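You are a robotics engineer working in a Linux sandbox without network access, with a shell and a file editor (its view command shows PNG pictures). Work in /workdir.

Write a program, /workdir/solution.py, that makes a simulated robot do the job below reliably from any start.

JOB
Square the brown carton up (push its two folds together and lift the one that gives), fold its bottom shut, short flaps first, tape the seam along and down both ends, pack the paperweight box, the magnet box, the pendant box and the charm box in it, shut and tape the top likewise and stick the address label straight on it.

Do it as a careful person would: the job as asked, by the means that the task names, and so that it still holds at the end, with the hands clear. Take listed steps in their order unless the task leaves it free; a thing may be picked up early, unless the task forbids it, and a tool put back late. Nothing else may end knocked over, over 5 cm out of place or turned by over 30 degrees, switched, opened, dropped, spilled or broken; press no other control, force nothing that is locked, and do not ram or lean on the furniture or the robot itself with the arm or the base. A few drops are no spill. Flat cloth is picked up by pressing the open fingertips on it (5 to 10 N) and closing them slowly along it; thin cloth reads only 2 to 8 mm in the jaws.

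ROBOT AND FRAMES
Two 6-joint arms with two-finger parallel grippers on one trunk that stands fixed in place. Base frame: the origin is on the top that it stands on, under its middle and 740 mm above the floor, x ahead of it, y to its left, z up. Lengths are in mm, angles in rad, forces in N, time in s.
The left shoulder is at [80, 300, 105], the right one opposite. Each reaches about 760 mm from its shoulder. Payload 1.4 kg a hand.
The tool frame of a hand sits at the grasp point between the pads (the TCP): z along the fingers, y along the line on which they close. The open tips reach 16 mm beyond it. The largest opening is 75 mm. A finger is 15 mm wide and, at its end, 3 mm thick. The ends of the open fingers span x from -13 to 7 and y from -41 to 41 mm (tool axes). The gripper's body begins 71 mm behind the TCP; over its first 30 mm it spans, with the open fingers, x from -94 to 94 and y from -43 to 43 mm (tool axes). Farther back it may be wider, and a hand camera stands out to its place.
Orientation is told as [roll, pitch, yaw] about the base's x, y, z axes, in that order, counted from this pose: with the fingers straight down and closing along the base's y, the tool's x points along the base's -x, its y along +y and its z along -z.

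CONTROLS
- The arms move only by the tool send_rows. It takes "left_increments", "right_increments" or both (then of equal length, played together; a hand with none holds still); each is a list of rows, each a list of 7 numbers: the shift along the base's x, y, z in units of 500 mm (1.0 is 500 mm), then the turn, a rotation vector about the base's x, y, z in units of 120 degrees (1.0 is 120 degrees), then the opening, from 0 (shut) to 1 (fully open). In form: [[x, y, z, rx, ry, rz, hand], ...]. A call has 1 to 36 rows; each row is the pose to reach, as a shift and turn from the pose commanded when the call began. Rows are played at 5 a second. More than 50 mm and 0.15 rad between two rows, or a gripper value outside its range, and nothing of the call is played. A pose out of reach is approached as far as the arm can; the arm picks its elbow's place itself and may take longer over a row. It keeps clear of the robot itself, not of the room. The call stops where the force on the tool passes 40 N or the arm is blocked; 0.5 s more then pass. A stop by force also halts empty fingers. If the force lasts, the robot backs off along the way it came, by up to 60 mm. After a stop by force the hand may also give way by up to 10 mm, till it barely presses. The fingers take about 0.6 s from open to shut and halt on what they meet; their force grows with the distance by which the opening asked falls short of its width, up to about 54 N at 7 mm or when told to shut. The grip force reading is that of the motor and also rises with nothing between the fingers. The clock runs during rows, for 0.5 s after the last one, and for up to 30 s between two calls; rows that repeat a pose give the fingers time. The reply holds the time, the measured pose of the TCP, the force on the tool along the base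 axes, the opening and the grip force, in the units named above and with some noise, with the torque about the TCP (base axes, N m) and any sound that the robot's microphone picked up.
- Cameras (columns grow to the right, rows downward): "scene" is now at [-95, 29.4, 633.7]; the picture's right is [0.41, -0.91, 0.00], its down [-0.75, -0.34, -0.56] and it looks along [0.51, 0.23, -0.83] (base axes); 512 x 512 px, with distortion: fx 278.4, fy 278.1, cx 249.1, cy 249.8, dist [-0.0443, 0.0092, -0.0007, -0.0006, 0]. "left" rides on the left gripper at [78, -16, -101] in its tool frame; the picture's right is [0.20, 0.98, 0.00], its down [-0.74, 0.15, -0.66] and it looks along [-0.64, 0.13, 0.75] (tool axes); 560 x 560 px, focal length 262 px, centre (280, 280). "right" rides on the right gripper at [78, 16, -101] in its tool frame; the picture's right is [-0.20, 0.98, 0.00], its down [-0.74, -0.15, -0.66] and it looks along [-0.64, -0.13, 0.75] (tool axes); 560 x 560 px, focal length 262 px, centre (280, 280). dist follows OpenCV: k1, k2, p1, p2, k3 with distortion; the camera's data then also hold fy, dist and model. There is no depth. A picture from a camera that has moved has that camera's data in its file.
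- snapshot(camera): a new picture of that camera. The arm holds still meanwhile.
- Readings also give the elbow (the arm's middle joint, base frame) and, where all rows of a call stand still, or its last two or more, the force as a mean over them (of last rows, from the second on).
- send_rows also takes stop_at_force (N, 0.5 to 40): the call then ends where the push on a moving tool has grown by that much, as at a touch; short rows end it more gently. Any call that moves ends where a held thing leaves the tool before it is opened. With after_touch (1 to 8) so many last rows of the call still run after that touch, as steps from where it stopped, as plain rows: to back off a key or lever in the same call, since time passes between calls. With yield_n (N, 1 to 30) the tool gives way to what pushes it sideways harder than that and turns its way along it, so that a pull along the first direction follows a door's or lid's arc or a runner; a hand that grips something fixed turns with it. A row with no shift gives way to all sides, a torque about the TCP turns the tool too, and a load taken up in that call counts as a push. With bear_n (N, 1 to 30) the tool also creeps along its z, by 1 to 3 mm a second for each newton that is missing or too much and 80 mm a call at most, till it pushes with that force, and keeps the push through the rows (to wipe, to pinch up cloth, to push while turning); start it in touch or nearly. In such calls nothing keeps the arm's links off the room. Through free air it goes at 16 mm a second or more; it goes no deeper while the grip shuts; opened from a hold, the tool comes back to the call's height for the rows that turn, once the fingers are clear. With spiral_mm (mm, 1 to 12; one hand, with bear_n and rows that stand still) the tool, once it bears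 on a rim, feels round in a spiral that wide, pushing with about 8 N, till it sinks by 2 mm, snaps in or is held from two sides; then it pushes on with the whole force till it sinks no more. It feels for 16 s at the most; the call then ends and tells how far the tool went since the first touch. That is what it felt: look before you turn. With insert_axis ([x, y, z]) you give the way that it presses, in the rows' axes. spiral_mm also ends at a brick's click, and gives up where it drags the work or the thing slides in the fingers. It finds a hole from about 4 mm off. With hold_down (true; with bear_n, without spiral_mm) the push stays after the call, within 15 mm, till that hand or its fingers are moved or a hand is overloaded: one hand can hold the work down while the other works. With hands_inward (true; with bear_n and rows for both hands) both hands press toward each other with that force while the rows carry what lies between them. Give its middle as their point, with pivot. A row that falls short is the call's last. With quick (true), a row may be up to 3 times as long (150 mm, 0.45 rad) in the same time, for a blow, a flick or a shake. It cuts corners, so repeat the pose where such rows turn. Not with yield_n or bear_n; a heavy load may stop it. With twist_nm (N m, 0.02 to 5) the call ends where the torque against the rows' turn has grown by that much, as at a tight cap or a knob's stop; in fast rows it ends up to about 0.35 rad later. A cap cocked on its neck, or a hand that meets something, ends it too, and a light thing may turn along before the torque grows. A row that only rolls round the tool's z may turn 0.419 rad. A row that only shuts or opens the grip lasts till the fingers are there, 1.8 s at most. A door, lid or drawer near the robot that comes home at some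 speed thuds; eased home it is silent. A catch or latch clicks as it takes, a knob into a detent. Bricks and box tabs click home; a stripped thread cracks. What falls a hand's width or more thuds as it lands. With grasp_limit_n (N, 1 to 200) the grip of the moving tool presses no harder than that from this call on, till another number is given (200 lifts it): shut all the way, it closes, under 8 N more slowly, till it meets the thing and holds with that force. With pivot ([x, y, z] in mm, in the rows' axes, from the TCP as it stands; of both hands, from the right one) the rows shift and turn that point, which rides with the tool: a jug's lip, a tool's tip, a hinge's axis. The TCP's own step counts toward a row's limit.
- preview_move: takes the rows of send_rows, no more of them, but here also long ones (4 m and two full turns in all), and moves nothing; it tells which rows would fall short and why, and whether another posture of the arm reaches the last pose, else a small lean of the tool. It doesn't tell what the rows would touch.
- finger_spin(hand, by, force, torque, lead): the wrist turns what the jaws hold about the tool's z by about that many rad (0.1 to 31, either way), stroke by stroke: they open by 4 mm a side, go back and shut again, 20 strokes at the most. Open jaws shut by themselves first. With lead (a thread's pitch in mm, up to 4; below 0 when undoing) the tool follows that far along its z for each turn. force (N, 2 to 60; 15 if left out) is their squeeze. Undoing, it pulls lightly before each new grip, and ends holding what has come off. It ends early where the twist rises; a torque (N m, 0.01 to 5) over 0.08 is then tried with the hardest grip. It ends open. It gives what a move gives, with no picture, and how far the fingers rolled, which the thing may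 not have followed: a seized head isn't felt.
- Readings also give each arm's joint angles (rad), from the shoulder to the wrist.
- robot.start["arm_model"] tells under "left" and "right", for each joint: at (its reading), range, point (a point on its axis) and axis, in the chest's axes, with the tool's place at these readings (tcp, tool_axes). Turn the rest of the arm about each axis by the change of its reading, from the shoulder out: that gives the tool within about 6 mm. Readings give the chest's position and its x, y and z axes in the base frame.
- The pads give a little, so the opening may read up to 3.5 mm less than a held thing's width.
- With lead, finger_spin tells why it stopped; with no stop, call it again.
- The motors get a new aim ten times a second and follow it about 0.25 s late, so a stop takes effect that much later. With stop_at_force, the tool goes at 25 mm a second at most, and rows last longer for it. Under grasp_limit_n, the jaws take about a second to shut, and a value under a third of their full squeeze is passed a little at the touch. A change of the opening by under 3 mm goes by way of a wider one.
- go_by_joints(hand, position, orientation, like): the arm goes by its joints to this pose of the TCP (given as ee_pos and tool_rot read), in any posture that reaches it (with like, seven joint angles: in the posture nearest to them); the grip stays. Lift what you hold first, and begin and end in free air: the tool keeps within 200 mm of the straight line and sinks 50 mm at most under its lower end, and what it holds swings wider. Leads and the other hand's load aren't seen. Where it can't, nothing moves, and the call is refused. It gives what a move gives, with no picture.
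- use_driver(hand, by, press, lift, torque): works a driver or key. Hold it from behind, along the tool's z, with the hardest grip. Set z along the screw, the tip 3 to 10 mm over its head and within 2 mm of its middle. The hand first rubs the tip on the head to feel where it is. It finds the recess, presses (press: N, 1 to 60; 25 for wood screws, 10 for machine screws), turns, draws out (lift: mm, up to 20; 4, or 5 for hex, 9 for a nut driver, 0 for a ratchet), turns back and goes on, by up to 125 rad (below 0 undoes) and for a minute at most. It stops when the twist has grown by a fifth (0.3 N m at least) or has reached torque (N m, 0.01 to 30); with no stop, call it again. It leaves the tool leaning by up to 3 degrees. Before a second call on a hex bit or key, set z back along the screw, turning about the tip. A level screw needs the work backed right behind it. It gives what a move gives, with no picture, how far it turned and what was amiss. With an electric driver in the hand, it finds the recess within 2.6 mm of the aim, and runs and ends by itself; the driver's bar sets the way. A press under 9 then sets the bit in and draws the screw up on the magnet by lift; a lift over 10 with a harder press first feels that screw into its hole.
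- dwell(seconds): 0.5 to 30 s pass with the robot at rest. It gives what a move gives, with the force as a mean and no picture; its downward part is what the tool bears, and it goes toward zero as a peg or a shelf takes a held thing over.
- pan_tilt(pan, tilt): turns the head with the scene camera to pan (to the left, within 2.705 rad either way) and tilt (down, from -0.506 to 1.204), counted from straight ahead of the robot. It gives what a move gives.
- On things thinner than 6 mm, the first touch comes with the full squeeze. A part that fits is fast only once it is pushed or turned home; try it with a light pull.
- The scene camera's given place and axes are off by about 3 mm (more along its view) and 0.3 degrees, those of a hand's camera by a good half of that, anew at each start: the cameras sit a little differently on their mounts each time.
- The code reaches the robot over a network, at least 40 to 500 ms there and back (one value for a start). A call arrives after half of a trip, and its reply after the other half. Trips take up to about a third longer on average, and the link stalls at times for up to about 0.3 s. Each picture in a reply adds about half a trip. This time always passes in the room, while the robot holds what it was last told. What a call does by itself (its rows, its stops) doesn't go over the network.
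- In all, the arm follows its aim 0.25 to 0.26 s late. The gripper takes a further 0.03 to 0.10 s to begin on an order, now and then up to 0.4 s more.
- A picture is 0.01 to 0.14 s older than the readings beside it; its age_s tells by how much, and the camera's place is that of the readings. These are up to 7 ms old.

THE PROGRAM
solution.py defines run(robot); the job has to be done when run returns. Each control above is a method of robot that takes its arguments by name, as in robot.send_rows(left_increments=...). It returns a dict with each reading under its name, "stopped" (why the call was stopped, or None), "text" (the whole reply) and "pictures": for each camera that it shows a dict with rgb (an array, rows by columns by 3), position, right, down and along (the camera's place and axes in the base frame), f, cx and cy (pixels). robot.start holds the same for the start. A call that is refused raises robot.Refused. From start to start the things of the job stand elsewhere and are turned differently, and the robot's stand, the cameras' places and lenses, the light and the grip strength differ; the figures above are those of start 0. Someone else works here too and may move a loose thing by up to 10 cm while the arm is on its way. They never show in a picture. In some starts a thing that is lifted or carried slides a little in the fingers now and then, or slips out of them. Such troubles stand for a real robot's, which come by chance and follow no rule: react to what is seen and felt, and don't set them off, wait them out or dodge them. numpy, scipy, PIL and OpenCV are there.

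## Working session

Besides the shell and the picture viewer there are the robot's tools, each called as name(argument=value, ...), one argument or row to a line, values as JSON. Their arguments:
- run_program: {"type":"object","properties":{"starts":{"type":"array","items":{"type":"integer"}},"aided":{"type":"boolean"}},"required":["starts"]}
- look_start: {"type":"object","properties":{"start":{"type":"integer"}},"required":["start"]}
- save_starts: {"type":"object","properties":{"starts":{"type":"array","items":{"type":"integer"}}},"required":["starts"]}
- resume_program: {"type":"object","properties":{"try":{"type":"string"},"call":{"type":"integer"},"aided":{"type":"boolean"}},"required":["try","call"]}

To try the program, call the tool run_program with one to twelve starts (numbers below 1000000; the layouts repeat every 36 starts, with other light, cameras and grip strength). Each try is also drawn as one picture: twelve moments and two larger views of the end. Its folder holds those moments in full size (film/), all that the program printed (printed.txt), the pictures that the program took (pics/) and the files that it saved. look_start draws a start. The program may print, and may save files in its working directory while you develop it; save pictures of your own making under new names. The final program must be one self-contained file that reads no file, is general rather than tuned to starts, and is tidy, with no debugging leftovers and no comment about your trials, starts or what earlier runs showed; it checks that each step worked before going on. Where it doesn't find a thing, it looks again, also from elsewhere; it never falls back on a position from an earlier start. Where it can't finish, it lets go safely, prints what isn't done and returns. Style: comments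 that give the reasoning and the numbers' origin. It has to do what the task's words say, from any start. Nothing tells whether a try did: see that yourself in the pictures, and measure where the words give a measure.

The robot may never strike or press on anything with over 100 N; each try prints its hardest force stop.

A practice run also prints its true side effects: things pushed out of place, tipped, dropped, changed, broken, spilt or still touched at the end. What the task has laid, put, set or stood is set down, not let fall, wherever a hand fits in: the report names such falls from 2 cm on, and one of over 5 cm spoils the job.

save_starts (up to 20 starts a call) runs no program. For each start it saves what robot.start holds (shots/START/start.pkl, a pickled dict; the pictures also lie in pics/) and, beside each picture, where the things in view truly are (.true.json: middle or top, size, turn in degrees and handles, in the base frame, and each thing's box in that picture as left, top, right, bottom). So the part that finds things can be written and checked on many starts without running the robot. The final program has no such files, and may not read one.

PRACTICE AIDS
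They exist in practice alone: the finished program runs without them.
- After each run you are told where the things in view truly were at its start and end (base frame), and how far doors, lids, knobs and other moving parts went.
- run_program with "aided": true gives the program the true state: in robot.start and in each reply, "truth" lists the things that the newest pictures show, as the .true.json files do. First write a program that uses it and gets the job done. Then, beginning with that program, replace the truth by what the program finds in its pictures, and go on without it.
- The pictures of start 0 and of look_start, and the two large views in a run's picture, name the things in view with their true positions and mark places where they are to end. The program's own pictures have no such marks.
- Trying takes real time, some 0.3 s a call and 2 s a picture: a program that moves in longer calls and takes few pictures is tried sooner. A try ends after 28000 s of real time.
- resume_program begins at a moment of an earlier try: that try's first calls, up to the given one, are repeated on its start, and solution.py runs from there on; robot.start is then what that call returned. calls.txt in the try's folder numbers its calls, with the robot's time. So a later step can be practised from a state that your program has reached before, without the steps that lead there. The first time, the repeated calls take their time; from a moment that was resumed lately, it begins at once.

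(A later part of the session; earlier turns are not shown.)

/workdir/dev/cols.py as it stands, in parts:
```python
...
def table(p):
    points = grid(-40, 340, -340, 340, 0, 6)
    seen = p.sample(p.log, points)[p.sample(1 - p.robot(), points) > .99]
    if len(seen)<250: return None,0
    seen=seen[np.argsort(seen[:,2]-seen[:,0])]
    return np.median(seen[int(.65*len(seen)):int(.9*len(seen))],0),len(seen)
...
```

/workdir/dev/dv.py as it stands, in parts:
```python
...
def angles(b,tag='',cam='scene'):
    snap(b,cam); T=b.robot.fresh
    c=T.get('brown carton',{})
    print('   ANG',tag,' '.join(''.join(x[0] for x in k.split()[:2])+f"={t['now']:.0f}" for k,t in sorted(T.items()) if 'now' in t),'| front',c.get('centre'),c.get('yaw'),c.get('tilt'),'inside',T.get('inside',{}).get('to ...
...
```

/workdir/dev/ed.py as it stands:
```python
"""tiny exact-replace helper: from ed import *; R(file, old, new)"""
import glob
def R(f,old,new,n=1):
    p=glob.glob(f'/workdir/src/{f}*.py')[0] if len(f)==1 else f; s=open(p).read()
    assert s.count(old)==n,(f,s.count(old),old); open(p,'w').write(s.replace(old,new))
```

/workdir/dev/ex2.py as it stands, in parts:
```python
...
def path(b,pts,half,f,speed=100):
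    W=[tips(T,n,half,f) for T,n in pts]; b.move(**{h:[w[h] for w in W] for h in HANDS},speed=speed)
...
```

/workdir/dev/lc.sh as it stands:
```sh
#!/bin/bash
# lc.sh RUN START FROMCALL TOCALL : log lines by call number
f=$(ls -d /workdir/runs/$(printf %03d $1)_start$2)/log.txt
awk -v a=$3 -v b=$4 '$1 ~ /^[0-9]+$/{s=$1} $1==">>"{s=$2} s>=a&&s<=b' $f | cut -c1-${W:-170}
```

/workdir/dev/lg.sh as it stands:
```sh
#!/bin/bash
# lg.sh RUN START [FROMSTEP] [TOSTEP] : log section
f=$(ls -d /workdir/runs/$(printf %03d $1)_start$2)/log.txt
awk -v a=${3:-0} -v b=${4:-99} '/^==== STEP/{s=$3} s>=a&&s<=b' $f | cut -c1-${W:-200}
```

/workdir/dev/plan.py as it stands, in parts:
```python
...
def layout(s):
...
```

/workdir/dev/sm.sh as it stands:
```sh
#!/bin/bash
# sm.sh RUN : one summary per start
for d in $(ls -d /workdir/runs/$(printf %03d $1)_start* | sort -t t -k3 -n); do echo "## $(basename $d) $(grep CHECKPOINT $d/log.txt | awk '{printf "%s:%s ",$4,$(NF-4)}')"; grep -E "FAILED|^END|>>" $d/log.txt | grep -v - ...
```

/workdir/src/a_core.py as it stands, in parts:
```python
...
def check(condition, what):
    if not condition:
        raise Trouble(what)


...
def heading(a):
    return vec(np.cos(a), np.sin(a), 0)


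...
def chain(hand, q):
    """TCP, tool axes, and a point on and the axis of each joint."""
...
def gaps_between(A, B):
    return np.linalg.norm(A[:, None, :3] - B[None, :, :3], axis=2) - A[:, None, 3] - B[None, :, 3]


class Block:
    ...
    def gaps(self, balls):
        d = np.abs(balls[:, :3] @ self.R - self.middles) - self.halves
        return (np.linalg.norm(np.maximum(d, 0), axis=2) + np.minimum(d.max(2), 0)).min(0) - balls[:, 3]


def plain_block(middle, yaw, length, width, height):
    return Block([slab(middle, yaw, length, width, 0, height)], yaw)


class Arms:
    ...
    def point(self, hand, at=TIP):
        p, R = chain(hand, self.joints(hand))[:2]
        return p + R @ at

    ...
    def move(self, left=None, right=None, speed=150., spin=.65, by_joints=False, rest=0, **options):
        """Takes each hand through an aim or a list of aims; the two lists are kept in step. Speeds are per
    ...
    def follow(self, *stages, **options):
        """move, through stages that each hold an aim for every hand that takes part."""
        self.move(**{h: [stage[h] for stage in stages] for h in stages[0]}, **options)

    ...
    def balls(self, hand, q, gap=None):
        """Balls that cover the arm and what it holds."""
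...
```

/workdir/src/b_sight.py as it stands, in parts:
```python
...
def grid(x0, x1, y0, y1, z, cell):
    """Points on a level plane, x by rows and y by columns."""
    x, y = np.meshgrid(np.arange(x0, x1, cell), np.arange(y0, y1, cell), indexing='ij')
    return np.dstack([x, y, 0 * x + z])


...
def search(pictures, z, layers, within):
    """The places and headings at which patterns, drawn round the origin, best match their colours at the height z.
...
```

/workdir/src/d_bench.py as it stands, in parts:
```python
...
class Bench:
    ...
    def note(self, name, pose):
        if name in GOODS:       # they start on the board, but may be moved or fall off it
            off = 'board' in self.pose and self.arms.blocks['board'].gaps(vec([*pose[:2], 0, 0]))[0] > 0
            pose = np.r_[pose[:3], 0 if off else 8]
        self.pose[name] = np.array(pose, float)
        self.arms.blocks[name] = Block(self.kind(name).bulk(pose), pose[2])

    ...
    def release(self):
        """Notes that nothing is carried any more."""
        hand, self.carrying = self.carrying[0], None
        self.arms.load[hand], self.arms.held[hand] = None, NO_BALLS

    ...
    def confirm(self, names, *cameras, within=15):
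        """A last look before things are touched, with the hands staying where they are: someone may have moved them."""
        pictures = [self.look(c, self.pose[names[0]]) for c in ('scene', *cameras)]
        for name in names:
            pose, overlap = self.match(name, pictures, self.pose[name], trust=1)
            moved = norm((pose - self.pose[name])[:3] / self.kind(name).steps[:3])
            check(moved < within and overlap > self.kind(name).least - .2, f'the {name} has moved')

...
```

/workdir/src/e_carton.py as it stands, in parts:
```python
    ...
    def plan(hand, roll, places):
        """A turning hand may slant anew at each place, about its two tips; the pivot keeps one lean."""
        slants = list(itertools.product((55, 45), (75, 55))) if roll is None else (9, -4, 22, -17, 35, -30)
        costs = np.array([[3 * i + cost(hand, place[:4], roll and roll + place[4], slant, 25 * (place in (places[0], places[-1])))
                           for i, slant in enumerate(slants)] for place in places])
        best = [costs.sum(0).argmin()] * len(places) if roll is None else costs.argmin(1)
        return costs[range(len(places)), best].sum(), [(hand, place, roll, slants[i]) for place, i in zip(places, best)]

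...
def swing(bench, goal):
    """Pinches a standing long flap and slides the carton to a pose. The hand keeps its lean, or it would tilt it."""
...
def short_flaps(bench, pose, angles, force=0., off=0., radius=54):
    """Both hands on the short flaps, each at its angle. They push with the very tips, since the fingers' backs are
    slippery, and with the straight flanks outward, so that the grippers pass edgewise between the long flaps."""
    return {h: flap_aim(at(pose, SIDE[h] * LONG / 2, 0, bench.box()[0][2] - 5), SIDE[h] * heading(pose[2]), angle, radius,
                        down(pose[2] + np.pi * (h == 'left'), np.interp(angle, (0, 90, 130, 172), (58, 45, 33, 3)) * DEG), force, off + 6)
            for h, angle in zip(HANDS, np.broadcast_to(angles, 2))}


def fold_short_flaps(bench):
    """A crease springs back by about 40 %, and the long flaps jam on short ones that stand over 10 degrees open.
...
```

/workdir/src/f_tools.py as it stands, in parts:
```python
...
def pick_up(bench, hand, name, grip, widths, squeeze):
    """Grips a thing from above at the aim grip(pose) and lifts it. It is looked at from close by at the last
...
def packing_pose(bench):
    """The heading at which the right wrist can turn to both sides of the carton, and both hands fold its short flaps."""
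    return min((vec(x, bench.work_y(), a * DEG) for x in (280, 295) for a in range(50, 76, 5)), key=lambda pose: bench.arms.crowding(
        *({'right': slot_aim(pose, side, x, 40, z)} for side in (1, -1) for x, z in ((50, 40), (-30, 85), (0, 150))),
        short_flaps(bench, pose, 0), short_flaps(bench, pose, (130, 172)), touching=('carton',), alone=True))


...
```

```bash
cd /workdir && python - <<'E'
import sys; sys.path.insert(0,'dev')
from ed import R
R('d',"""    def work_y(self):""","""    def work_x(self, best):
        \"\"\"The distance that suits the arms, but no more than leaves both long walls (72 mm out) on the table.\"\"\"
        return min(best, self.eyes.table[0] - 80)

    def work_y(self):""")
R('e',"ends = [vec(305 - over, y,","ends = [vec(bench.work_x(305) - over, y,")
R('e',"plain_block((305, end[1]), 0,","plain_block(end + over * np.eye(4)[0], 0,")
R('e',"vec(305, ends[0][1], np.pi / 2,","vec(ends[0][0] + over, ends[0][1], np.pi / 2,")
R('e',"ends = [vec(310, bench.work_y() + dy,","ends = [vec(bench.work_x(310), bench.work_y() + dy,")
R('e',"swing(bench, vec(295, bench.work_y(), 15 * DEG))","swing(bench, vec(bench.work_x(295), bench.work_y(), 15 * DEG))")
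R('f',"min((vec(x, bench.work_y(), a * DEG) for x in (280, 295)","min((vec(bench.work_x(x), bench.work_y(), a * DEG) for x in (280, 295)")
R('dev/plan.py',"table=(max(395,5*int((P['gun'][0]+200)/5)),)","table=(345 if s in(11,28) else max(395,5*int((P['gun'][0]+200)/5)),)")
E
LIM=14 python dev/plan.py 11 | cut -c1-260; LIM=14 python dev/plan.py 28 9 | cut -c1-700
```

```text
1 make_room 17 10 0 [215. 284.]  
2 lay_flat_carton 34 20 1 [285. 120.]  
3 square_up 66 38 2 [285.  61.]  
tumble [(75, 'left', 195, -90, 14, -30), (75, 'left', 195, -90, 14, -50), (81, 'left', 210, -90, 14, -50), (82, 'left', 210, -90, 14, -30)]
4 stand_on_top_flaps 91 49 4 [265. -30.]  
5 fold_short_flaps 121 60 4 [265. -30.] fold_short_flaps.r.colum=2 
6 shut 153 76 5 [265. -30.]  
7 tape 259 131 6 [265. -30.] roll_tape.l.fixed=13 roll_tape.r.fixed=5 
tumble [(630, 'left', 45, 180, 14, 5), (633, 'left', 30, 180, 14, -30), (637, 'left', 30, 180, 14, 5), (677, 'left', 30, 180, 20, 5)]
8 turn_upright 289 143 8 [265.   5.] tumble*.l.colum=13 tumble.l.limit=6 
9 pack 438 219 10 [265. -30.] pick_up*.r.colum=7 pack_one.r.limit=12 
10 fold_short_flaps 465 230 10 [265. -30.] fold_short_flaps*.r.colum=8 
11 shut 512 255 11 [265. -30.]  
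12 tape 618 310 12 [265. -30.] roll_tape.l.fixed=-13 roll_tape.r.fixed=5 
13 stick_label 682 343 13 [265. -30.]  
14 tidy_up 715 360 13 [265. 180.]  
tumble [(75, 'left', 195, -90, 14, -30), (75, 'left', 195, -90, 14, -50), (81, 'left', 210, -90, 14, -50), (82, 'left', 210, -90, 14, -30)]
tumble [(630, 'left', 45, 180, 14, 5), (633, 'left', 30, 180, 14, -30), (637, 'left', 30, 180, 14, 5), (677, 'left', 30, 180, 20, 5)]
28 [5] fold_short_flaps.r.colum=2 [7] roll_tape.l.fixed=13 roll_tape.r.fixed=5 [8] tumble*.l.colum=13 tumble.l.limit=6 [9] pick_up*.r.count=9 pack_one.r.limit=12 [10] fold_short_flaps*.r.colum=8 [12] roll_tape.l.fixed=-13 roll_tape.r.fixed=5
tumble [(75, 'left', 195, -90, 14, -30), (75, 'left', 195, -90, 14, -50), (81, 'left', 210, -90, 14, -50), (82, 'left', 210, -90, 14, -30)]
tumble [(176, 'left', 30, 180, 14, 5), (183, 'left', 30, 180, 14, -30), (217, 'left', 30, 180, 20, 5), (339, 'left', 30, 180, 20, -30)]
9 [7] roll_tape.l.fixed=13 roll_tape.r.fixed=5 [9] pick_up*.r.count=14 pack_one.r.limit=4 [12] roll_tape.l.fixed=9 roll_tape.r.fixed=5 [13] lay_label.l.limit=9
```

```bash
cd /workdir && cp src/e_carton.py /tmp/e.py && for p in "285, bench.work_y(), 15" "285, bench.work_y(), 19" "280, bench.work_y(), 22" "285, bench.work_y()-12, 15" "295, bench.work_y(), 15"; do sed "s/swing(bench, vec(bench.work_x(295), bench.work_y(), 15/swing(bench, vec($p/" /tmp/e.py > src/e_carton.py; echo "$p: $(LIM=20 python dev/plan.py 11 | grep -E '^(6|7|11|12|13) ' | cut -d' ' -f1,8- | tr '\n' ' ')"; done; cp /tmp/e.py src/e_carton.py; grep -E "FAILED" runs/092_start28/log.txt | cut -c1-200 | head -3
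```

```text
285, bench.work_y(), 15: 6 swing*.r.carto=16 fold_long_flaps*.r.limit=20 fold.r.limit=20 fold_long_flaps.r.limit=20  7 roll_tape.l.fixed=13 roll_tape.r.fixed=5 roll_tape.r.limit=20 let_go_of_top.r.limit=20  11 fold_long_flaps*.l.limit=20 fold_long_flaps.l.limit=20 fold_long_flaps.r.limit=20  12 roll_tape.l.fixed=1 roll_tape.r.fixed=5 let_go_of_top.r.limit=20  13 lay_label.l.limit=7  
285, bench.work_y(), 19: 6 swing*.r.carto=16 fold_long_flaps*.r.limit=20 fold.r.limit=20 fold_long_flaps.r.limit=20  7 roll_tape.l.fixed=13 roll_tape.r.fixed=5 roll_tape.r.limit=20 let_go_of_top.r.limit=20  11 fold_long_flaps*.l.limit=20 fold_long_flaps.l.limit=20 fold_long_flaps.r.limit=20  12 roll_tape.l.fixed=-5 roll_tape.r.fixed=5 let_go_of_top.r.limit=20  13 lay_label.l.limit=13  
280, bench.work_y(), 22: 6 swing*.r.carto=16 fold_long_flaps*.r.limit=20 fold.r.limit=20 fold_long_flaps.r.limit=20  7 roll_tape.l.fixed=13 roll_tape.r.fixed=5 roll_tape.r.limit=20 let_go_of_top.r.limit=20  11 fold_long_flaps*.l.limit=20 fold_long_flaps.l.limit=20 fold_long_flaps.r.limit=20  12 roll_tape.l.fixed=-10 roll_tape.r.fixed=5 let_go_of_top.r.limit=20  13 lay_label.l.limit=16  
285, bench.work_y()-12, 15: 6 swing*.r.carto=16 fold_long_flaps*.r.limit=20 fold.r.limit=20 fold_long_flaps.r.limit=20  7 roll_tape.l.fixed=13 roll_tape.r.fixed=5 roll_tape.r.limit=20 let_go_of_top.r.limit=20  11 fold_long_flaps*.l.limit=20 fold_long_flaps.l.limit=20 fold_long_flaps.r.limit=20  12 roll_tape.l.fixed=-2 roll_tape.r.fixed=5 let_go_of_top.r.limit=20  13 lay_label.l.limit=15  
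295, bench.work_y(), 15: 6 swing*.r.carto=16 fold_long_flaps*.r.limit=20 fold.r.limit=20 fold_long_flaps.r.limit=20  7 roll_tape.l.fixed=13 roll_tape.r.fixed=5 roll_tape.r.limit=20 let_go_of_top.r.limit=20  11 fold_long_flaps*.l.limit=20 fold_long_flaps.l.limit=20 fold_long_flaps.r.limit=20  12 roll_tape.l.fixed=9 roll_tape.r.fixed=5 let_go_of_top.r.limit=20  13 lay_label.l.limit=9  
FAILED lay_flat_carton:99 drag:16 follow:305 move:301 play:338 Trouble: a move ended early (right hand out of reach, approached as far as the arm can: row 2 (row 2: the arm would meet the robot's body
FAILED lay_flat_carton:99 drag:16 follow:305 move:301 play:338 Trouble: a move ended early (right hand out of reach, approached as far as the arm can: row 2 (row 2: the arm would meet the robot's body
FAILED pack:277 pack_one:257 pick_up:20 check:26 Trouble: a finger has landed on the charm box
```

```bash
cd /workdir && grep -h "SEE fold_short_flaps\|CONFIRM carton" runs/105_start*/log.txt runs/092_start*/log.txt | grep -B1 "SEE fold_short" | grep -v "^--" | python -c "
import sys,re
L=[l for l in sys.stdin]; out=[]
for a,b in zip(L[::2],L[1::2]):
    f=lambda l:[float(x) for x in re.findall(r'-?\d+\.?\d*',l.split('carton')[1])[:3]]
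    A,B=f(a),f(b); out.append((round(B[0]-A[0]),round(B[1]-A[1]),round(B[2]-A[2])))
print(out)"; grep -n "table" src/b_sight.py src/[c-g]*.py | grep -v '"""\|#' | cut -c1-170; sed -n '/^class Eyes/,$p' src/b_sight.py
```

```text
[(3, 15, -1), (0, -2, 0), (0, 5, -2), (2, 2, 1), (0, 6, -3), (0, 2, 0), (-1, 80, 1), (0, 4, -2), (3, 10, 0), (2, 8, -3), (2, 3, 0), (-1, 4, -3), (0, -1, 0), (1, 7, -2), (4, 10, 0), (0, 7, 1), (-2, -6, 0), (2, 8, -3), (-1, 7, -3), (-2, -6, 0), (-1, 6, -1), (2, 2, 0), (4, 17, -4), (1, 0, 0), (0, 4, -3), (2, 15, -2), (-1, -3, 0), (0, 12, -3), (-1, -2, 0), (1, 5, -4), (-2, -3, 0), (4, 9, -2), (2, 6, -3), (0, -1, 0), (0, 11, -4), (3, 6, 0), (1, 5, 5), (1, 3, -1), (-1, 7, -3), (0, -1, 0)]
src/b_sight.py:51:        return np.log(255 + 4) - self.table.mean()
src/b_sight.py:55:        log = self.log - self.table
src/b_sight.py:58:        if colour == 'table':
src/b_sight.py:93:        p.table = p.table + max(np.percentile(p.sample((p.log - p.table).mean(2) * (1 - p.robot()), ring), 75), 0)
src/b_sight.py:202:        log = picture.log - picture.table
src/b_sight.py:247:        points = grid(-40, self.table[0] - 20, self.table[1] + 20, self.table[2] - 20, 0, 12)
src/b_sight.py:253:        picture.table = np.median(pale[abs(coolness - np.percentile(coolness, 80)) < .08], 0).astype(np.float32)
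src/c_things.py:99:def table_edges(pictures):
src/c_things.py:102:    votes = np.clip(sum(p.sample((p.mask('table') - 2 * p.mask('floor')) * (1 - p.robot()), points) for p in pictures), -2, 1)
src/d_bench.py:67:            front, right, left = self.eyes.table
src/d_bench.py:73:        kind, (front, right, left) = self.kind(name), self.eyes.table
src/d_bench.py:166:        return min(best, self.eyes.table[0] - 80)
src/d_bench.py:185:    front, right, _ = eyes.table = table_edges(pictures)
src/e_carton.py:276:    middle and toward these flaps, for the hands to clear the table before and after. The two open fingertips lie
src/f_tools.py:79:    arms, (front, right, left) = bench.arms, bench.eyes.table
class Eyes:
    """Takes pictures, and finds how far the cameras and the joints are from where they are read."""

    def __init__(self, arms):
        self.arms, self.pan = arms, None
        self.error = {c: np.zeros(6) for c in ('scene', *HANDS)}        # shift and turn of each camera on its mount
        self.table = 360, -360, 360         # its front, right and left edge: at least so much, since the arms stand on it
        self.samples = {c: np.zeros((0, 3)) for c in self.error}        # of its colour in each camera
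        self.mount = {}
        for h in HANDS:
            p, R = chain(h, arms.joints(h))[:2]
            position, axes = Picture(h, arms.reply['pictures'][h], None).given
            self.mount[h] = (position - p) @ R, R.T @ axes

    def turn_head(self, pan):
        if pan != self.pan:
            self.arms.call('pan_tilt', pan=float(pan), tilt=.95)        # that tilt looks at the middle of the table
            self.pan = pan

    def look(self, camera):
        data = self.arms.robot.snapshot(camera=camera)['pictures'][camera]
        picture = Picture(camera, data, np.vstack([self.arms.balls(h, self.arms.joints(h)) for h in HANDS]))
        if camera in HANDS:
            R = picture.axes @ self.mount[camera][1].T
            picture.joints = joints_for(camera, picture.position - R @ self.mount[camera][0] + self.arms.shift[camera], R)[0]
        self.place(picture)
        points = grid(-40, self.table[0] - 20, self.table[1] + 20, self.table[2] - 20, 0, 12)
        seen = picture.sample(picture.log, points)[picture.sample(1 - picture.robot(), points) > .99]
        pale = seen[(np.hypot(*(seen[:, ::2] - seen[:, 1:2]).T) < .45) & (seen[:, 1] > 4.4)]        # nor in deep shadow
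        self.samples[camera] = np.vstack([self.samples[camera], pale])
        pale = self.samples[camera if len(self.samples[camera]) > 100 else 'scene']
        coolness = pale[:, 2] - pale[:, 0]          # under any cast, the table is bluer than the wood and the card on it
        picture.table = np.median(pale[abs(coolness - np.percentile(coolness, 80)) < .08], 0).astype(np.float32)
        return picture

    def place(self, picture, error=None, offset=None, shift=0.):
        """Sets a picture's camera where it truly was."""
        error = self.error[picture.camera] if error is None else error
        position, axes = picture.given
        if picture.camera in HANDS:
            offset = self.arms.offset[picture.camera] if offset is None else offset
            p, R = chain(picture.camera, picture.joints + offset)[:2]
            position, axes = p + shift + R @ self.mount[picture.camera][0], R @ self.mount[picture.camera][1]
        picture.position, picture.axes = position + axes @ error[:3], axes @ turn(error[3:])

    def look_round(self):
        pictures = []
        for pan in (-.75, .75, 0):
            self.turn_head(pan)
            pictures.append(self.look('scene'))
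        return pictures

    def viewpoints(self, hand, target, count, chance):
        """Poses, as unlike as chance makes them, in which a hand's camera sees a target beyond the fingertips."""
        arms, found = self.arms, []
        sight = frame(vec(-.35, 0, .94), X)             # in the tool frame: the upper half of the picture
        nearest = max(170, norm(target - BASE[hand]) - 480)
        fixed = arms.fixed_balls(hand)
        for _ in range(4000):
            toward = unit(chance.normal(size=3) - 1.2 * UP)
            aim = Aim(target - toward * chance.uniform(nearest, nearest + 170),
                      frame(toward, chance.normal(size=3)) @ sight.T, 75., at=self.mount[hand][0])
            q, margin = joints_for(hand, aim.p - aim.R @ aim.at, aim.R)
            if toward[2] < -.4 and margin > .12 and aim.p[2] < 480 and arms.clearances(hand, q, fixed, 75).min() > 30:
                found.append((q, aim))
                if len(found) == count:
                    break
        return found

    def tour(self, hand, targets):
        """Pictures of the targets from many postures of an arm, the nearer target twice as often."""
        arms, chance, pictures = self.arms, np.random.default_rng(1), []
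        near, far = sorted(targets, key=lambda t: norm(t - BASE[hand] * vec(1, .4, 1)))
        poses = self.viewpoints(hand, near, 9, chance) + self.viewpoints(hand, far, 5, chance)
        while poses:
            poses.sort(key=lambda pose: norm((pose[0] - arms.sent[hand]) * vec(3, 2, 2, 1, 1, 1)))
            try:
                arms.travel(**{hand: poses.pop(0)[1]})
            except Trouble:
                continue
            pictures.append(self.look(hand))
        return pictures

    def adjust(self, pictures):
        """Fits the landmarks' places, the cameras' errors, the joints' offsets and a shift of each arm's foot to
        the pictures. Each unknown is counted in its usual size: 3 mm and 0.3 degrees for the head's camera, half
        that for a hand's, 0.7 degrees for the big joints and 2 for the wrist's.
        At the home posture the readings are true to 3 mm along the table, which ties the shift to the offsets."""
        seen, home = [(p, landmarks(p)) for p in pictures], self.arms.home
        rough = {n: np.median([p.onto(f[n], z)[0] for p, f in seen if n in f], 0)
                 for n, z in LANDMARK_HEIGHT.items() if any(n in f for _, f in seen)}
        seen = [(p, {n: u for n, u in f.items() if norm(p.onto(u, rough[n][2])[0] - rough[n]) < 130}) for p, f in seen]
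        camera_size, joint_size = vec(3, 3, 3, .3 * DEG, .3 * DEG, .3 * DEG), vec(.7, .7, .7, 2, 2, 2) * DEG

        def unpack(x):
            errors = {'scene': (x[:6] * camera_size,)}
            for h, y in zip(HANDS, (x[6:21], x[21:36])):
                moved = chain(h, home[h] + y[6:12] * joint_size)[0] - chain(h, home[h])[0]
                errors[h] = y[:6] * camera_size * .6, y[6:12] * joint_size, (3 * y[12:] - moved) * vec(1, 1, 0) + y[14] * UP
            return errors, {n: p + d * vec(100, 100, 1) for (n, p), d in zip(rough.items(), x[36:].reshape(-1, 3))}

        def misses(x):
            errors, places = unpack(x)
            for p, _ in seen:
                self.place(p, *errors[p.camera])
            return np.concatenate([p.pixels(places[n]) - u for p, f in seen for n, u in f.items()])

        x = np.zeros(36 + 3 * len(rough))
        for trusted in (30, 6, 2):      # pixels; a greater miss, as of a thing moved meanwhile, counts ever less
            x = optimize.least_squares(lambda x: np.r_[trusted * np.arctan(misses(x) / trusted) / 1.2, x], x,
                                       max_nfev=12, ftol=1e-3).x
        check(np.median(abs(misses(x))) < 1.5, 'the pictures do not agree with the readings of the arms')
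        errors = unpack(x)[0]
        self.error = {c: e[0] for c, e in errors.items()}
        for h in HANDS:
            self.arms.set_offset(h, *errors[h][1:])
```

```bash
cd /workdir && python - <<'E'
import sys; sys.path.insert(0,'dev')
from ed import R
R('d',"""    def work_x(self, best):
        \"\"\"The distance that suits the arms, but no more than leaves both long walls (72 mm out) on the table.\"\"\"
        return min(best, self.eyes.table[0] - 80)
""","""    def work_x(self, best, form):
        \"\"\"The distance that suits the arms best, unless the table ends too soon. The carton's bottom may overhang,
        but on its open flaps it needs both long ones, 72 mm out, on the table.\"\"\"
        return min(best, self.arms.table[0] - (55 if form == 'upright' else 80))
""")
R('e',"bench.work_x(305) - over","bench.work_x(305, 'upturned') - over")
R('e',"bench.work_x(310)","bench.work_x(310, 'upright')")
R('e',"bench.work_x(295)","bench.work_x(295, bench.form)")
R('f',"bench.work_x(x)","bench.work_x(x, 'upright')")
R('b',"""        self.table = 360, -360, 360         # its front, right and left edge: at least so much, since the arms stand on it
        self.samples = {c: np.zeros((0, 3)) for c in self.error}        # of its colour in each camera""","""        self.samples = {c: np.zeros((0, 3)) for c in self.error}        # of the table's colour in each camera""")
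R('b',"""        points = grid(-40, self.table[0] - 20, self.table[1] + 20, self.table[2] - 20, 0, 12)""","""        front, right, left = self.arms.table
        points = grid(-40, front - 20, right + 20, left - 20, 0, 12)""")
R('d',"self.eyes.table","self.arms.table",2)
R('d',"eyes.table = table_edges","arms.table = table_edges")
R('f',"bench.eyes.table","bench.arms.table")
R('a',"""        self.blocks = {}
""","""        self.blocks = {}
        self.table = 360, -360, 360                 # its front, right and left edge: at least so much, since the arms stand on it
""")
R('a',"""        \"\"\"Gaps to the table, to what stands behind the robot, to fixed balls, to the arm itself, to the space over
        the arm's foot (where a pose no longer fixes the posture) and to each block.\"\"\"
        B = self.balls(hand, q, gap)
        out = (chain(hand, q)[2][4] - BASE[hand]) @ heading(q[0])
        return vec((B[:-3, 2] - B[:-3, 3]).min(), (B[:, 0] - B[:, 3]).min() + 170, gaps_between(B, fixed).min(),
                   gaps_between(B[:-ARM_BALLS], B[-7:]).min(), out - 130,
""","""        \"\"\"Gaps to the table, to what stands behind the robot, to fixed balls, to the arm itself, to the space over
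        the arm's foot (where a pose no longer fixes the posture), of a load to the table's rim (the outer 50 mm,
        from where it could fall to the floor) and to each block.\"\"\"
        B, (front, right, left) = self.balls(hand, q, gap), self.table
        out = (chain(hand, q)[2][4] - BASE[hand]) @ heading(q[0])
        x, y = B[:len(self.held[hand]), :2].mean(0) if len(self.held[hand]) else (0, 0)
        return vec((B[:-3, 2] - B[:-3, 3]).min(), (B[:, 0] - B[:, 3]).min() + 170, gaps_between(B, fixed).min(),
                   gaps_between(B[:-ARM_BALLS], B[-7:]).min(), out - 130, min(front - x, y - right, left - y) - 50,
""")
R('a',"if min(gaps[2], *gaps[5:]) > 20:","if min(gaps[2], *gaps[6:]) > 20:")
R('a',"""        self.move(**{hand: self.aim[hand].but(gap=gap)}, rest=5 if options else 3, **options)
""","""        \"\"\"Jaws that open from a strained hold may end the call as out of reach, which does no harm.\"\"\"
        with contextlib.suppress(Trouble):
            self.move(**{hand: self.aim[hand].but(gap=gap)}, rest=5 if options else 3, **options)
""")
R('f',"check(abs(arms.point('right', arms.aim['right'].at)[2] - top[2]) < 11, 'the flaps","check(-20 < arms.point('right', arms.aim['right'].at)[2] - top[2] < 11, 'the flaps")
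R('f',"pick_up(bench, 'right', name, grip, (46, 60), 22)       # the full squeeze would crack a box","pick_up(bench, 'right', name, grip, (34, 60), 22)       # on its side it is 40 mm wide; the full squeeze would crack it")
R('e',"""    arms, pose = bench.arms, bench.pose['carton']

    def aim(hand, angle, force=0., radius=54):
        return short_flaps(bench, pose, angle, force, 0, radius)[hand]

""","""    arms = bench.arms
    if bench.tries:         # a failed attempt may have shifted it
        swing(bench, packing_pose(bench) if bench.packed else vec(bench.work_x(305, 'upturned'), bench.work_y(), np.pi / 2))
    pose = bench.pose['carton']

    def aim(hand, angle, force=0., radius=54):
        return short_flaps(bench, bench.pose['carton'], angle, force, 0, radius)[hand]

""")
R('e',"""        arms.move(**{h: [aim(h, angle) for angle in angles[-2::-1]]}, speed=90)
    arms.follow(short_flaps(bench, pose, 65), short_flaps(bench, pose, 30, off=30), speed=90)
""","""        arms.move(**{h: [aim(h, angle) for angle in angles[-2::-1]]}, speed=90)
        bench.confirm(['carton'], within=30, follow=True)       # the push drags it along a little
    arms.follow(*(short_flaps(bench, bench.pose['carton'], *step) for step in ((65, 0, 0), (30, 0, 30))), speed=90)
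""")
R('d',"""    def confirm(self, names, *cameras, within=15):
        \"\"\"A last look before things are touched, with the hands staying where they are: someone may have moved them.\"\"\"""","""    def confirm(self, names, *cameras, within=15, follow=False):
        \"\"\"A last look before things are touched, with the hands staying where they are: someone may have moved them.
        With follow, a lesser shift is noted.\"\"\"""")
R('d',"""f'the {name} has moved')
""","""f'the {name} has moved')
            if follow:
                self.note(name, np.r_[pose[:3], self.pose[name][3:]])
""")
R('e',"""    swing(bench, vec(bench.work_x(295, bench.form), bench.work_y(), 15 * DEG))
""","""    if max(bench.pose['carton'][3:5]) < 25 * DEG:       # the long flaps still stand
        if bench.tries:
            fold_short_flaps(bench)
        swing(bench, vec(bench.work_x(295, bench.form), bench.work_y(), 15 * DEG))
""")
R('e',"""    \"\"\"Folds the upper end shut, short flaps first, and leaves the seam heading 15 degrees left of straight ahead,
    where the left arm reaches both its ends with the tape gun.\"\"\"""","""    \"\"\"Folds the long flaps over the short ones, with the seam heading 15 degrees left of straight ahead, where the
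    left arm reaches both its ends with the tape gun. If they have jammed, the short ones are bent down anew.\"\"\"""")
R('g',"""        bench.release()
        bench.note(name, pose)
    elif name == 'gun':""","""        bench.release()
        bench.note(name, np.r_[arms.point(hand)[:2], pose[2:]])
    elif name == 'gun':""")
R('dev/drv.py',"['table','behind','fixed','self','column']","['table','behind','fixed','self','column','rim']")
R('dev/plan.py',"['table','behind','fixed','self','column']","['table','behind','fixed','self','column','rim']")
R('dev/plan.py',"P,b.eyes.table=layout(n); worst={}; front,right,_=b.eyes.table","P,b.arms.table=layout(n); worst={}; front,right,_=b.arms.table")
R('dev/plan.py',"for k,v in c.items():\n","for k,v in c.items():\n                    if k=='rim' and not os.environ.get('RIM'): continue\n")
R('dev/drv.py',"""    if not hasattr(b.eyes,'samples'):""","""    if not hasattr(b.arms,'table'): b.arms.table=getattr(b.eyes,'table',None) or b.table
    if not hasattr(b.eyes,'samples'):""")
R('dev/drv.py',"""    if not hasattr(b,'bent'): b.bent=False
""","")
E
(for s in 11 28 18 3 10 19; do RIM=1 LIM=5 python dev/plan.py $s $s 2>&1 | grep -v tumble\ | head -1 | cut -c1-500 & done; wait)
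```

```text
19 [7] roll_tape.l.rim=-122 put_gun*.l.rim=-84 [9] pack_one.r.rim=-46 pack_one*.r.rim=-24 [12] roll_tape.l.rim=-122 put_gun*.l.rim=-76
18 [7] roll_tape.l.rim=-137 put_gun*.l.rim=-98 [9] pack_one.r.rim=-45 pack_one*.r.rim=-21 [12] roll_tape.l.rim=-137 put_gun*.l.rim=-100
11 [5] fold_short_flaps.r.colum=2 [7] roll_tape.l.rim=-157 put_gun*.l.rim=-96 [9] pack_one.r.rim=-39 pack_one.r.limit=4 pack_one*.r.rim=-36 [12] roll_tape.l.rim=-182 put_gun*.l.rim=-144 [13] take_label*.l.rim=4 lay_label*.l.rim=4 lay_label.l.rim=4
28 [5] fold_short_flaps.r.colum=2 [7] roll_tape.l.rim=-157 put_gun*.l.rim=-105 [9] pack_one.r.rim=-34 pack_one.r.limit=4 pack_one*.r.rim=-25 [12] roll_tape.l.rim=-182 put_gun*.l.rim=-115 [13] take_label*.l.rim=4 lay_label*.l.rim=4 lay_label.l.rim=4
10 [7] roll_tape.l.rim=-117 put_gun*.l.rim=-76 [9] pack_one.r.limit=4 [12] roll_tape.l.rim=-117 put_gun*.l.rim=-73
3 [7] roll_tape.l.rim=-107 put_gun*.l.rim=-67 [9] pack_one.r.limit=4 [12] roll_tape.l.rim=-107 put_gun*.l.rim=-37 [13] take_label*.l.colum=-2 take_label.l.colum=-8
```

resume_program(
  try="105_start695",
  call=138,
  aided=true,
)

```text
start 695: the program ran to its end; ended at 901 s after 464 calls; force stops 0; side effects: none; picture: runs/106_start695/film.png
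truly, at the start (base frame, mm): paperweight box middle [230.0, -116.0, 28.0], turned 82.0 degrees; brown carton inside top [244.0, 206.0, 74.0], turned 77.0 degrees; magnet box middle [249.0, -18.0, 28.0], turned 74.0 degrees; pendant box middle [131.0, -97.0, 28.0], turned 77.0 degrees; charm box middle [150.0, 1.0, 28.0], turned 85.0 degrees; address label middle [237.0, 704.0, 75.0], turned 82.0 degrees; brown carton back bottom flap middle [317.0, 333.0, 11.0], turned to 0.0 degrees (shut 90.0, open 0.0); brown carton front bottom flap middle [285.0, 197.0, 2.0], turned to 0.0 degrees (shut 90.0, open 0.0); brown carton back wall middle [233.0, 353.0, 11.0], turned to 178.0 degrees (shut 90.0, open 0.0); brown carton left bottom flap middle [274.0, 168.0, 8.0], turned to 0.0 degrees (shut 90.0, open 0.0); brown carton left wall middle [194.0, 187.0, 8.0], turned to 2.0 degrees (shut 90.0, open 0.0); brown carton back top flap middle [149.0, 372.0, 11.0], turned to 0.0 degrees (shut 90.0, open 0.0); brown carton front top flap middle [117.0, 236.0, 2.0], turned to 0.0 degrees (shut 90.0, open 0.0); brown carton left top flap middle [114.0, 206.0, 8.0], turned to 0.0 degrees (shut 90.0, open 0.0); goods board middle [190.0, -58.0, 4.0], turned 79.0 degrees; red tape gun middle [130.0, 521.0, 29.0], turned -178.0 degrees
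truly, at the end (base frame, mm): brown carton middle [299.0, 112.0, 52.0], turned -169.0 degrees; address label middle [280.0, 187.0, 105.0], turned -82.0 degrees; brown carton back top flap middle [273.0, 217.0, 103.0], turned to 90.1 degrees (shut 90.0, open 0.0); brown carton back wall middle [267.0, 252.0, 52.0], turned to 92.8 degrees (shut 90.0, open 0.0); brown carton right top flap middle [218.0, 172.0, 99.0], turned to 90.7 degrees (shut 90.0, open 0.0); brown carton front top flap middle [293.0, 147.0, 103.0], turned to 90.3 degrees (shut 90.0, open 0.0); red tape gun middle [133.0, 525.0, 29.0], turned -178.0 degrees; brown carton right wall middle [183.0, 164.0, 52.0], turned to 87.2 degrees (shut 90.0, open 0.0); label feeder middle [212.0, 707.0, 38.0], turned 82.0 degrees; goods board middle [186.0, -67.0, 4.0], turned 80.0 degrees
truly, parts that move: brown carton back bottom flap turns from 90 (shut) to 0 (open) degrees: 0 at the start, 0 to 90.3 on the way, 90 at the end; brown carton front bottom flap turns from 90 (shut) to 0 (open) degrees: 0 at the start, -0.4 to 90.4 on the way, 90 at the end; brown carton back wall turns from 90 (shut) to 0 (open) degrees: 178 at the start, 45 to 178 on the way, 92.8 at the end; brown carton left bottom flap turns from 90 (shut) to 0 (open) degrees: 0 at the start, 0 to 172 on the way, 89.7 at the end; brown carton left wall turns from 90 (shut) to 0 (open) degrees: 2 at the start, 2 to 135 on the way, 87.2 at the end; brown carton back top flap turns from 90 (shut) to 0 (open) degrees: 0 at the start, -0.7 to 90.3 on the way, 90.1 at the end; brown carton front top flap turns from 90 (shut) to 0 (open) degrees: 0 at the start, -2.8 to 90.4 on the way, 90.3 at the end; brown carton left top flap turns from 90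 (shut) to 0 (open) degrees: 0 at the start, -1.6 to 127.9 on the way, 90 at the end
```

resume_program(
  try="105_start918",
  call=281,
  aided=true,
)

```text
start 918: the program ran to its end; ended at 943 s after 337 calls; force stops 0; side effects: none; picture: runs/107_start918/film.png
truly, at the start (base frame, mm): brown carton middle [248.0, 215.0, 2.0], turned 71.0 degrees; paperweight box middle [179.0, -66.0, 28.0], turned -65.0 degrees; brown carton inside top [290.0, 201.0, 74.0], turned 71.0 degrees; magnet box middle [216.0, -159.0, 28.0], turned -73.0 degrees; pendant box middle [272.0, -29.0, 28.0], turned -70.0 degrees; charm box middle [309.0, -122.0, 28.0], turned -62.0 degrees; address label middle [251.0, 690.0, 75.0], turned 100.0 degrees; brown carton back bottom flap middle [375.0, 320.0, 11.0], turned to 0.0 degrees (shut 90.0, open 0.0); brown carton back wall middle [293.0, 347.0, 11.0], turned to 178.0 degrees (shut 90.0, open 0.0); brown carton front bottom flap middle [330.0, 187.0, 2.0], turned to 0.0 degrees (shut 90.0, open 0.0); brown carton left bottom flap middle [316.0, 160.0, 8.0], turned to 0.0 degrees (shut 90.0, open 0.0); brown carton left wall middle [238.0, 186.0, 8.0], turned to 2.0 degrees (shut 90.0, open 0.0); brown carton back top flap middle [211.0, 375.0, 11.0], turned to 0.0 degrees (shut 90.0, open 0.0); brown carton front top flap middle [166.0, 242.0, 2.0], turned to 0.0 degrees (shut 90.0, open 0.0); brown carton left top flap middle [160.0, 213.0, 8.0], turned to 0.0 degrees (shut 90.0, open 0.0); goods board middle [244.0, -94.0, 4.0], turned -68.0 degrees
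truly, at the end (base frame, mm): brown carton middle [301.0, 84.0, 52.0], turned -174.0 degrees; address label middle [285.0, 158.0, 105.0], turned -85.0 degrees; brown carton back top flap middle [283.0, 191.0, 103.0], turned to 90.2 degrees (shut 90.0, open 0.0); brown carton back wall middle [279.0, 227.0, 52.0], turned to 92.5 degrees (shut 90.0, open 0.0); red tape gun middle [166.0, 513.0, 29.0], turned -177.0 degrees; brown carton right top flap middle [224.0, 150.0, 99.0], turned to 90.5 degrees (shut 90.0, open 0.0); brown carton front top flap middle [297.0, 120.0, 103.0], turned to 90.3 degrees (shut 90.0, open 0.0); label feeder middle [225.0, 685.0, 38.0], turned 100.0 degrees; brown carton right wall middle [189.0, 144.0, 52.0], turned to 87.5 degrees (shut 90.0, open 0.0); goods board middle [242.0, -98.0, 4.0], turned -68.0 degrees
truly, parts that move: brown carton back bottom flap turns from 90 (shut) to 0 (open) degrees: 0 at the start, -1.5 to 90.6 on the way, 90 at the end; brown carton back wall turns from 90 (shut) to 0 (open) degrees: 178 at the start, 45 to 178 on the way, 92.5 at the end; brown carton front bottom flap turns from 90 (shut) to 0 (open) degrees: 0 at the start, -1.5 to 90.6 on the way, 90 at the end; brown carton left bottom flap turns from 90 (shut) to 0 (open) degrees: 0 at the start, 0 to 172 on the way, 89.7 at the end; brown carton left wall turns from 90 (shut) to 0 (open) degrees: 2 at the start, 2 to 135 on the way, 87.5 at the end; brown carton back top flap turns from 90 (shut) to 0 (open) degrees: 0 at the start, -2 to 90.4 on the way, 90.2 at the end; brown carton front top flap turns from 90 (shut) to 0 (open) degrees: 0 at the start, -0.5 to 90.4 on the way, 90.3 at the end; brown carton left top flap turns from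 90 (shut) to 0 (open) degrees: 0 at the start, -1.5 to 130.1 on the way, 90 at the end
```

```bash
cd /workdir; dev/sm.sh 106; dev/sm.sh 107; grep "fold_short_flaps\|CONFIRM carton" runs/106_start695/log.txt | cut -c1-150 | head -18
```

```text
## 106_start695 5:152 6:168 7:187 8:256 9:273 10:377 11:393 12:420 13:486 14:537 
END [283. 182.  52.] a=10 ez=[ -0.  -0. 100.] th=87 bt=90 ft=90 rt=91
## 107_start918 10:410 11:426 12:475 13:543 14:588 
  >> 373 stopped in row 5 (right hand): the held thing left the tool; the commanded pose is now the measured one
FAILED pack:282 pack_one:265 travel:476 move:305 play:346 check:27 Trouble: a move ended early (stopped in row 5 (right hand): the held thing left the tool; the commanded pose is now the measured one)
FAILED shut:435 fold_long_flaps:425 check:27 Trouble: a long flap has not gone down
END [290. 155.  52.] a=6 ez=[ -0.  -0. 100.] th=88 bt=90 ft=90 rt=90
143 CONFIRM carton [291.  39.] [90. 82.] ov 0.97 was [291.  38.] [90. 82.]
153 210s fold_short_flaps:370 L [280 104 225] off[4 4 2] 1d F[-1 1 -1] g0
154 213s fold_short_flaps:370 R [265 -164 224] off[5 -2 1] 4d F[2 -1 3] g0
155 CONFIRM carton [269. -31.] [86. -0.  1. -1. -0.] ov 0.98 was [268. -31.] [86. -0.  1. -1. -0.]
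156 216s fold_short_flaps:372 L [270 17 181] off[-2 0 6] 1d F[-0 2 4] g0 R [266 -77 182] off[-0 2 7] 1d F[-0 -2 3] g0
157 218s fold_short_flaps:375 R [265 -105 179] off[1 1 4] 1d F[1 -1 7] g0
158 221s fold_short_flaps:377 L [274 59 117] off[0 2 0] 1d F[-2 0 -1] g0
159 223s fold_short_flaps:379 L [272 15 173] off[1 -1 -2] 1d F[2 -2 2] g0
160 CONFIRM carton [269. -29.] [87. -1.  1. 11. -1.] ov 0.99 was [268. -31.] [86. -0.  1. -1. -0.]
161 225s fold_short_flaps:375 L [270 52 165] off[-4  6 -10] 2d F[0 -0 2] g0
162 229s fold_short_flaps:377 R [265 -112 121] off[1 5 5] 3d F[-1 1 0] g0
163 232s fold_short_flaps:379 R [266 -75 174] off[0 1 -1] 1d F[2 2 3] g0
164 CONFIRM carton [269. -22.] [86.  0.  1. 12. -3.] ov 0.99 was [269. -29.] [87. -0.  1. -1. -0.]
165 234s fold_short_flaps:381 L [278 84 228] off[1 -0 -6] 1d F[-0 -2 -0] g0 R [261 -126 230] off[-1 1 -4] 1d F[-2 2 -5] g0
166 236s fold_short_flaps:382 L [279 134 284] off[2 -0 0] 15d F[0 -2 2] g0 R [260 -177 283] off[-2 -0 -1] 22d F[-1 -0 -1] g0
167 SEE fold_short_flaps:385 carton [269. -22.] [86. -0.  1. 85. -3.] ov 0.98 | true [269. -23. 122.] a=-94 ez=[  -0.   -0. -100.] th=87 lb=103 rb=103
263 CONFIRM carton [274. -27.] [19. 90. 90. 90. -3.] ov 0.95 was [274. -27.] [18. 90. 90. 90. -2.]
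378 566s fold_short_flaps:370 L [334 124 153] off[0 3 0] 8d F[0 0 -0] g0
```

```bash
cd /workdir && dev/lc.sh 107 918 371 374 | cut -c1-130; grep -A7 REVIEW runs/107_start918/log.txt | grep "charm\|carton"; W=200 dev/lg.sh 107 918 11 11 | grep -v "^[0-9]* [0-9]*s  " | cut -c1-175
```

```text
371 551s pick_up:23 R [374 -329  31] off[1 -1 2] 1d F[0 -1 2] g53
372 553s pack_one:264 R [375 -330 117] off[-0 0 -7] 1d F[-1 0 -2] g53
  >> 373 stopped in row 5 (right hand): the held thing left the tool; the commanded pose is now the measured one
   STOP right from [ -1.  18.  80.  82.   0. -30.] to [14.  4. 79. 81. -2. 20.] 5 rows; now [13.  6. 80. 81. -1. 16.] read [13.  5
     clear {'table': 158.0, 'behind': 173.0, 'fixed': 202.0, 'self': 105.0, 'column': 174.0, 'rim': -11.0, 'counter': 158.0, 'oven
FAILED pack:282 pack_one:265 travel:476 move:305 play:346 check:27 Trouble: a move ended early (stopped in row 5 (right hand): the
While packing the goods: a move ended early (stopped in row 5 (right hand): the held thing left the tool; the commanded pose is no
   carton [281.  -3.] [73. -4. -0. -1.  2.] | [281.  -1.  52.] a=72 ez=[  0.   0. 100.] th=88 bb=90 fb=90 lb=90 rb=90
   charm box [ 359. -282.] 6.0 | [355.0, -280.0, 28.0] -80.0 tilt 0
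   carton [289.  -4.] [ 7.  5. 38. 71.  3.] | [294.  -9.  52.] a=14 ez=[ -5.   8. 100.] th=88 bb=90 bt=7 fb=90 ft=40 lb=90 lt=88 rb=90 rt=91
==== STEP 11 folding the long top flaps
427 642s swing:328 L [329 417 224] off[-1 -3 -6] 2d F[2 1 2] g0
428 644s swing:328 R [205 -13 202] off[1 -2 -1] 1d F[-1 -3 -4] g60
429 645s swing:329 R [215 19 151] off[1 -1 5] 1d F[0 -2 1] g60
430 647s swing:330 R [215 19 149] off[0 -1 3] 1d F[-1 -1 0] g2
431 649s swing:333 R [271 39 148] off[-5 -0 2] 2d F[-2 -4 -3] g3
432 650s swing:334 R [271 39 148] off[-5 -0 2] 2d F[-1 -2 -1] g3
433 651s swing:334 R [275 40 148] off[-7 1 2] 2d F[-3 -5 -3] g2
434 653s swing:336 R [275 40 148] off[-7 1 2] 2d F[-1 -0 -0] g40
435 654s swing:337 R [250 30 197] off[0 -1 -5] 1d F[-0 -1 -2] g40
436 SEE swing:338 carton [293. -26.] [16.  0. -1. 85.  2.] ov 0.89 | true [294. -25.  52.] a=16 ez=[ -0.  -0. 100.] th=88 bb=90 fb=90 lb=90 lt=67 rt=91
437 656s fold_long_flaps:411 R [409 -32 244] off[0 0 -5] 1d F[4 3 4] g40
438 659s fold_long_flaps:411 R [286 -72 284] off[3 1 -1] 1d F[4 0 3] g40
439 661s fold_long_flaps:411 R [360 -135 220] off[-1 1 2] 2d F[1 -0 1] g40
440 663s fold_long_flaps:411 R [323 -122 154] off[1 0 -0] 1d F[-1 1 0] g0
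441 665s fold_long_flaps:411 L [332 58 197] off[-1 -0 2] 15d F[-4 3 -3] g50
442 668s fold_long_flaps:412 L [335 47 96] off[-4 9 1] 1d F[-4 4 -1] g50
443 670s fold:400 R [300 -57 142] off[-2 -2 9] 2d F[3 -6 7] g0
444 672s fold:404 R [298 -39 116] off[-1 6 12] 3d F[0 1 8] g0
445 674s fold_long_flaps:416 L [333 58 189] off[0 -1 -6] 13d F[3 -3 1] g50
446 675s fold_long_flaps:417 L [272 46 256] off[1 0 -1] 1d F[0 -1 2] g50
447 676s fold_long_flaps:417 L [272 64 174] off[8 -7 20] 5d F[3 -1 6] g0
448 678s fold:400 L [287 -3 150] off[2 -5 17] 4d F[-2 3 6] g0
449 680s fold:404 L [290 -22 139] off[3 -15 35] 7d F[-3 -0 15] g0
450 683s fold_long_flaps:423 L [260 91 196] off[1 -0 -6] 1d F[1 -2 -1] g0 R [321 -144 194] off[-0 0 -7] 4d F[2 0 -1] g0
451 SEE fold_long_flaps:425 carton [289.  -3.] [ 7. 88. 38. 87.  2.] ov 0.96 | true [289.  -2.  52.] a=8 ez=[ -0.   0. 100.] th=88 bb=90 bt=7 fb=90 ft=40 lb=90 lt=88 rt=91
FAILED shut:435 fold_long_flaps:425 check:27 Trouble: a long flap has not gone down
While folding the long top flaps: a long flap has not gone down.
REVIEW upright
   label [252. 687.] [9.] | [251.0, 690.0, 75.0] 100.0 tilt 0
   board [ 316. -300.] [22.] | [315.0, -297.0, 4.0] -68.0 tilt 0
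   carton [289.  -4.] [ 7.  5. 38. 71.  3.] | [294.  -9.  52.] a=14 ez=[ -5.   8. 100.] th=88 bb=90 bt=7 fb=90 ft=40 lb=90 lt=88 rb=90 rt=91
   gun [165. 507.] [-176.] | [164.0, 512.0, 29.0] -178.0 tilt 0
==== STEP 11 folding the long top flaps
462 702s fold_long_flaps:411 L [342 74 195] off[0 -0 0] 16d F[-1 1 -2] g50
463 704s fold_long_flaps:411 R [303 -106 156] off[1 -3 2] 1d F[-1 -0 0] g0
464 707s fold_long_flaps:412 L [343 60 97] off[-1 8 2] 1d F[-3 4 -0] g50
465 709s fold:400 R [292 -37 132] off[-1 -4 -1] 1d F[2 -3 3] g0
466 710s fold:404 R [291 -28 102] off[-1 -5 -2] 1d F[1 0 7] g0
467 712s fold_long_flaps:416 L [341 72 189] off[-1 -2 -6] 14d F[4 -3 2] g50
468 714s fold_long_flaps:417 L [317 96 226] off[-0 -1 -2] 1d F[3 -1 3] g50
469 715s fold_long_flaps:417 L [263 100 219] off[0 0 -2] 1d F[3 -0 1] g50
470 717s fold_long_flaps:417 L [277 96 156] off[0 -0 2] 1d F[3 0 1] g0
471 719s fold:400 L [281 30 135] off[-4 4 2] 1d F[-2 5 4] g0
472 720s fold:404 L [283 19 102] off[-3 4 -2] 1d F[-2 1 7] g0
473 724s fold_long_flaps:423 L [274 118 195] off[0 1 -6] 1d F[1 -0 -2] g0 R [297 -125 196] off[-1 -0 -5] 1d F[-2 2 -1] g0
474 SEE fold_long_flaps:425 carton [289.  -3.] [ 7. 44. 49. 87.  2.] ov 0.96 | true [289.  -2.  52.] a=8 ez=[ -0.  -0. 100.] th=88 bb=90 bt=46 fb=90 ft=52 lb=90 lt=89 rt=91
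CHECKPOINT before step 12 taping the top call 475 t 725.1 cpu 17
```

```bash
cd /workdir && for d in runs/105_start{618,657,732,769,806,843,881,956,993,1030} runs/106_start695; do s=${d##*start}; r=${d#runs/}; r=${r%%_*}; W=300 dev/lg.sh $((10#$r)) $s 11 11 | grep -E "SEE swing|fold_long_flaps:(40[5-9]|41[0-2]) L.*g50|fold:|SEE fold" | python -c "
import sys,re
L=[l for l in sys.stdin]; o=[]
for l in L:
    if 'SEE' in l: o.append(re.search(r'true (\[.*?\]) a=(\S+)',l).group(0)[5:].replace('.','').replace(' 52','')+' '+' '.join(re.findall(r'[lbf]t=\d+',l)))
    else: o.append(re.search(r'([LR]) \[.*?\] off(\[.*?\])',l).expand(r'\1\2'))
print(re.sub(' +',' ',' '.join(o)))"; done
```

```text
[296 -18 ] a=17 lt=67 L[-1 1 0] L[-5 10 -0] R[0 -3 7] R[2 5 14] L[-1 -0 -6] L[-12 4 -3] L[-14 6 -2] [294 -9 ] a=11 bt=47 ft=47 lt=88
[296 -30 ] a=16 lt=67 L[0 0 2] L[-2 7 1] R[-1 -3 7] R[-1 3 11] L[-1 -2 -7] L[-10 3 -1] L[-10 4 -2] [296 -24 ] a=10 bt=47 ft=49 lt=89
[296 -26 ] a=17 lt=69 L[-2 2 3] L[-3 9 1] R[-1 -3 9] R[-1 6 11] L[-1 -1 -7] L[-9 5 -1] L[-9 5 -2] [299 -23 ] a=12 bt=47 ft=50 lt=89
[296 -30 ] a=16 lt=65 L[-2 2 2] L[-5 9 2] R[-2 -4 7] R[-2 3 6] L[-1 -1 -8] L[-6 2 2] L[-4 -0 -2] [295 -31 ] a=12 bt=45 ft=50 lt=89
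[295 -28 ] a=17 lt=66 L[0 -0 0] L[-5 8 -0] R[-5 -2 8] R[-4 4 10] L[-0 -1 -7] L[-6 4 2] L[-7 1 -1] [298 -28 ] a=12 bt=44 ft=50 lt=89
[296 -25 ] a=16 lt=69 L[-1 -0 1] L[-4 8 1] R[-1 -2 8] R[-1 6 12] L[-1 1 -7] L[-9 2 -0] L[-11 3 -2] [295 -18 ] a=10 bt=47 ft=47 lt=88
[298 -26 ] a=16 lt=67 L[-3 2 4] L[-3 9 -0] R[-1 -2 8] R[-1 7 13] L[-1 0 -6] L[-10 2 0] L[-11 3 -4] [296 -16 ] a=10 bt=47 ft=48 lt=88
[297 -27 ] a=16 lt=65 L[-4 9 0] R[0 -5 8] R[1 4 12] L[0 -0 -7] L[-10 5 -2] L[-12 6 -4] [296 -18 ] a=10 bt=46 ft=44 lt=88
[299 -21 ] a=16 lt=67 L[-2 3 -0] L[-4 8 1] R[-0 -1 10] R[1 4 12] L[-1 -0 -6] L[-9 4 -3] L[-11 7 -1] [298 -15 ] a=10 bt=47 ft=50 lt=89
[295 -70 ] a=17 lt=68 L[-1 1 1] L[-4 8 2] R[1 -3 8] R[1 5 10] L[-0 0 -7] L[-11 6 -3] L[-13 7 -3] [295 -61 ] a=11 bt=47 ft=50 lt=89
[288 -26 ] a=17 lt=65 L[-1 1 2] L[-5 9 1] R[-2 -3 8] R[-2 4 13] L[-7 2 1] L[-9 3 -3] [286 -16 ] a=11 bt=46 ft=46 lt=88
```

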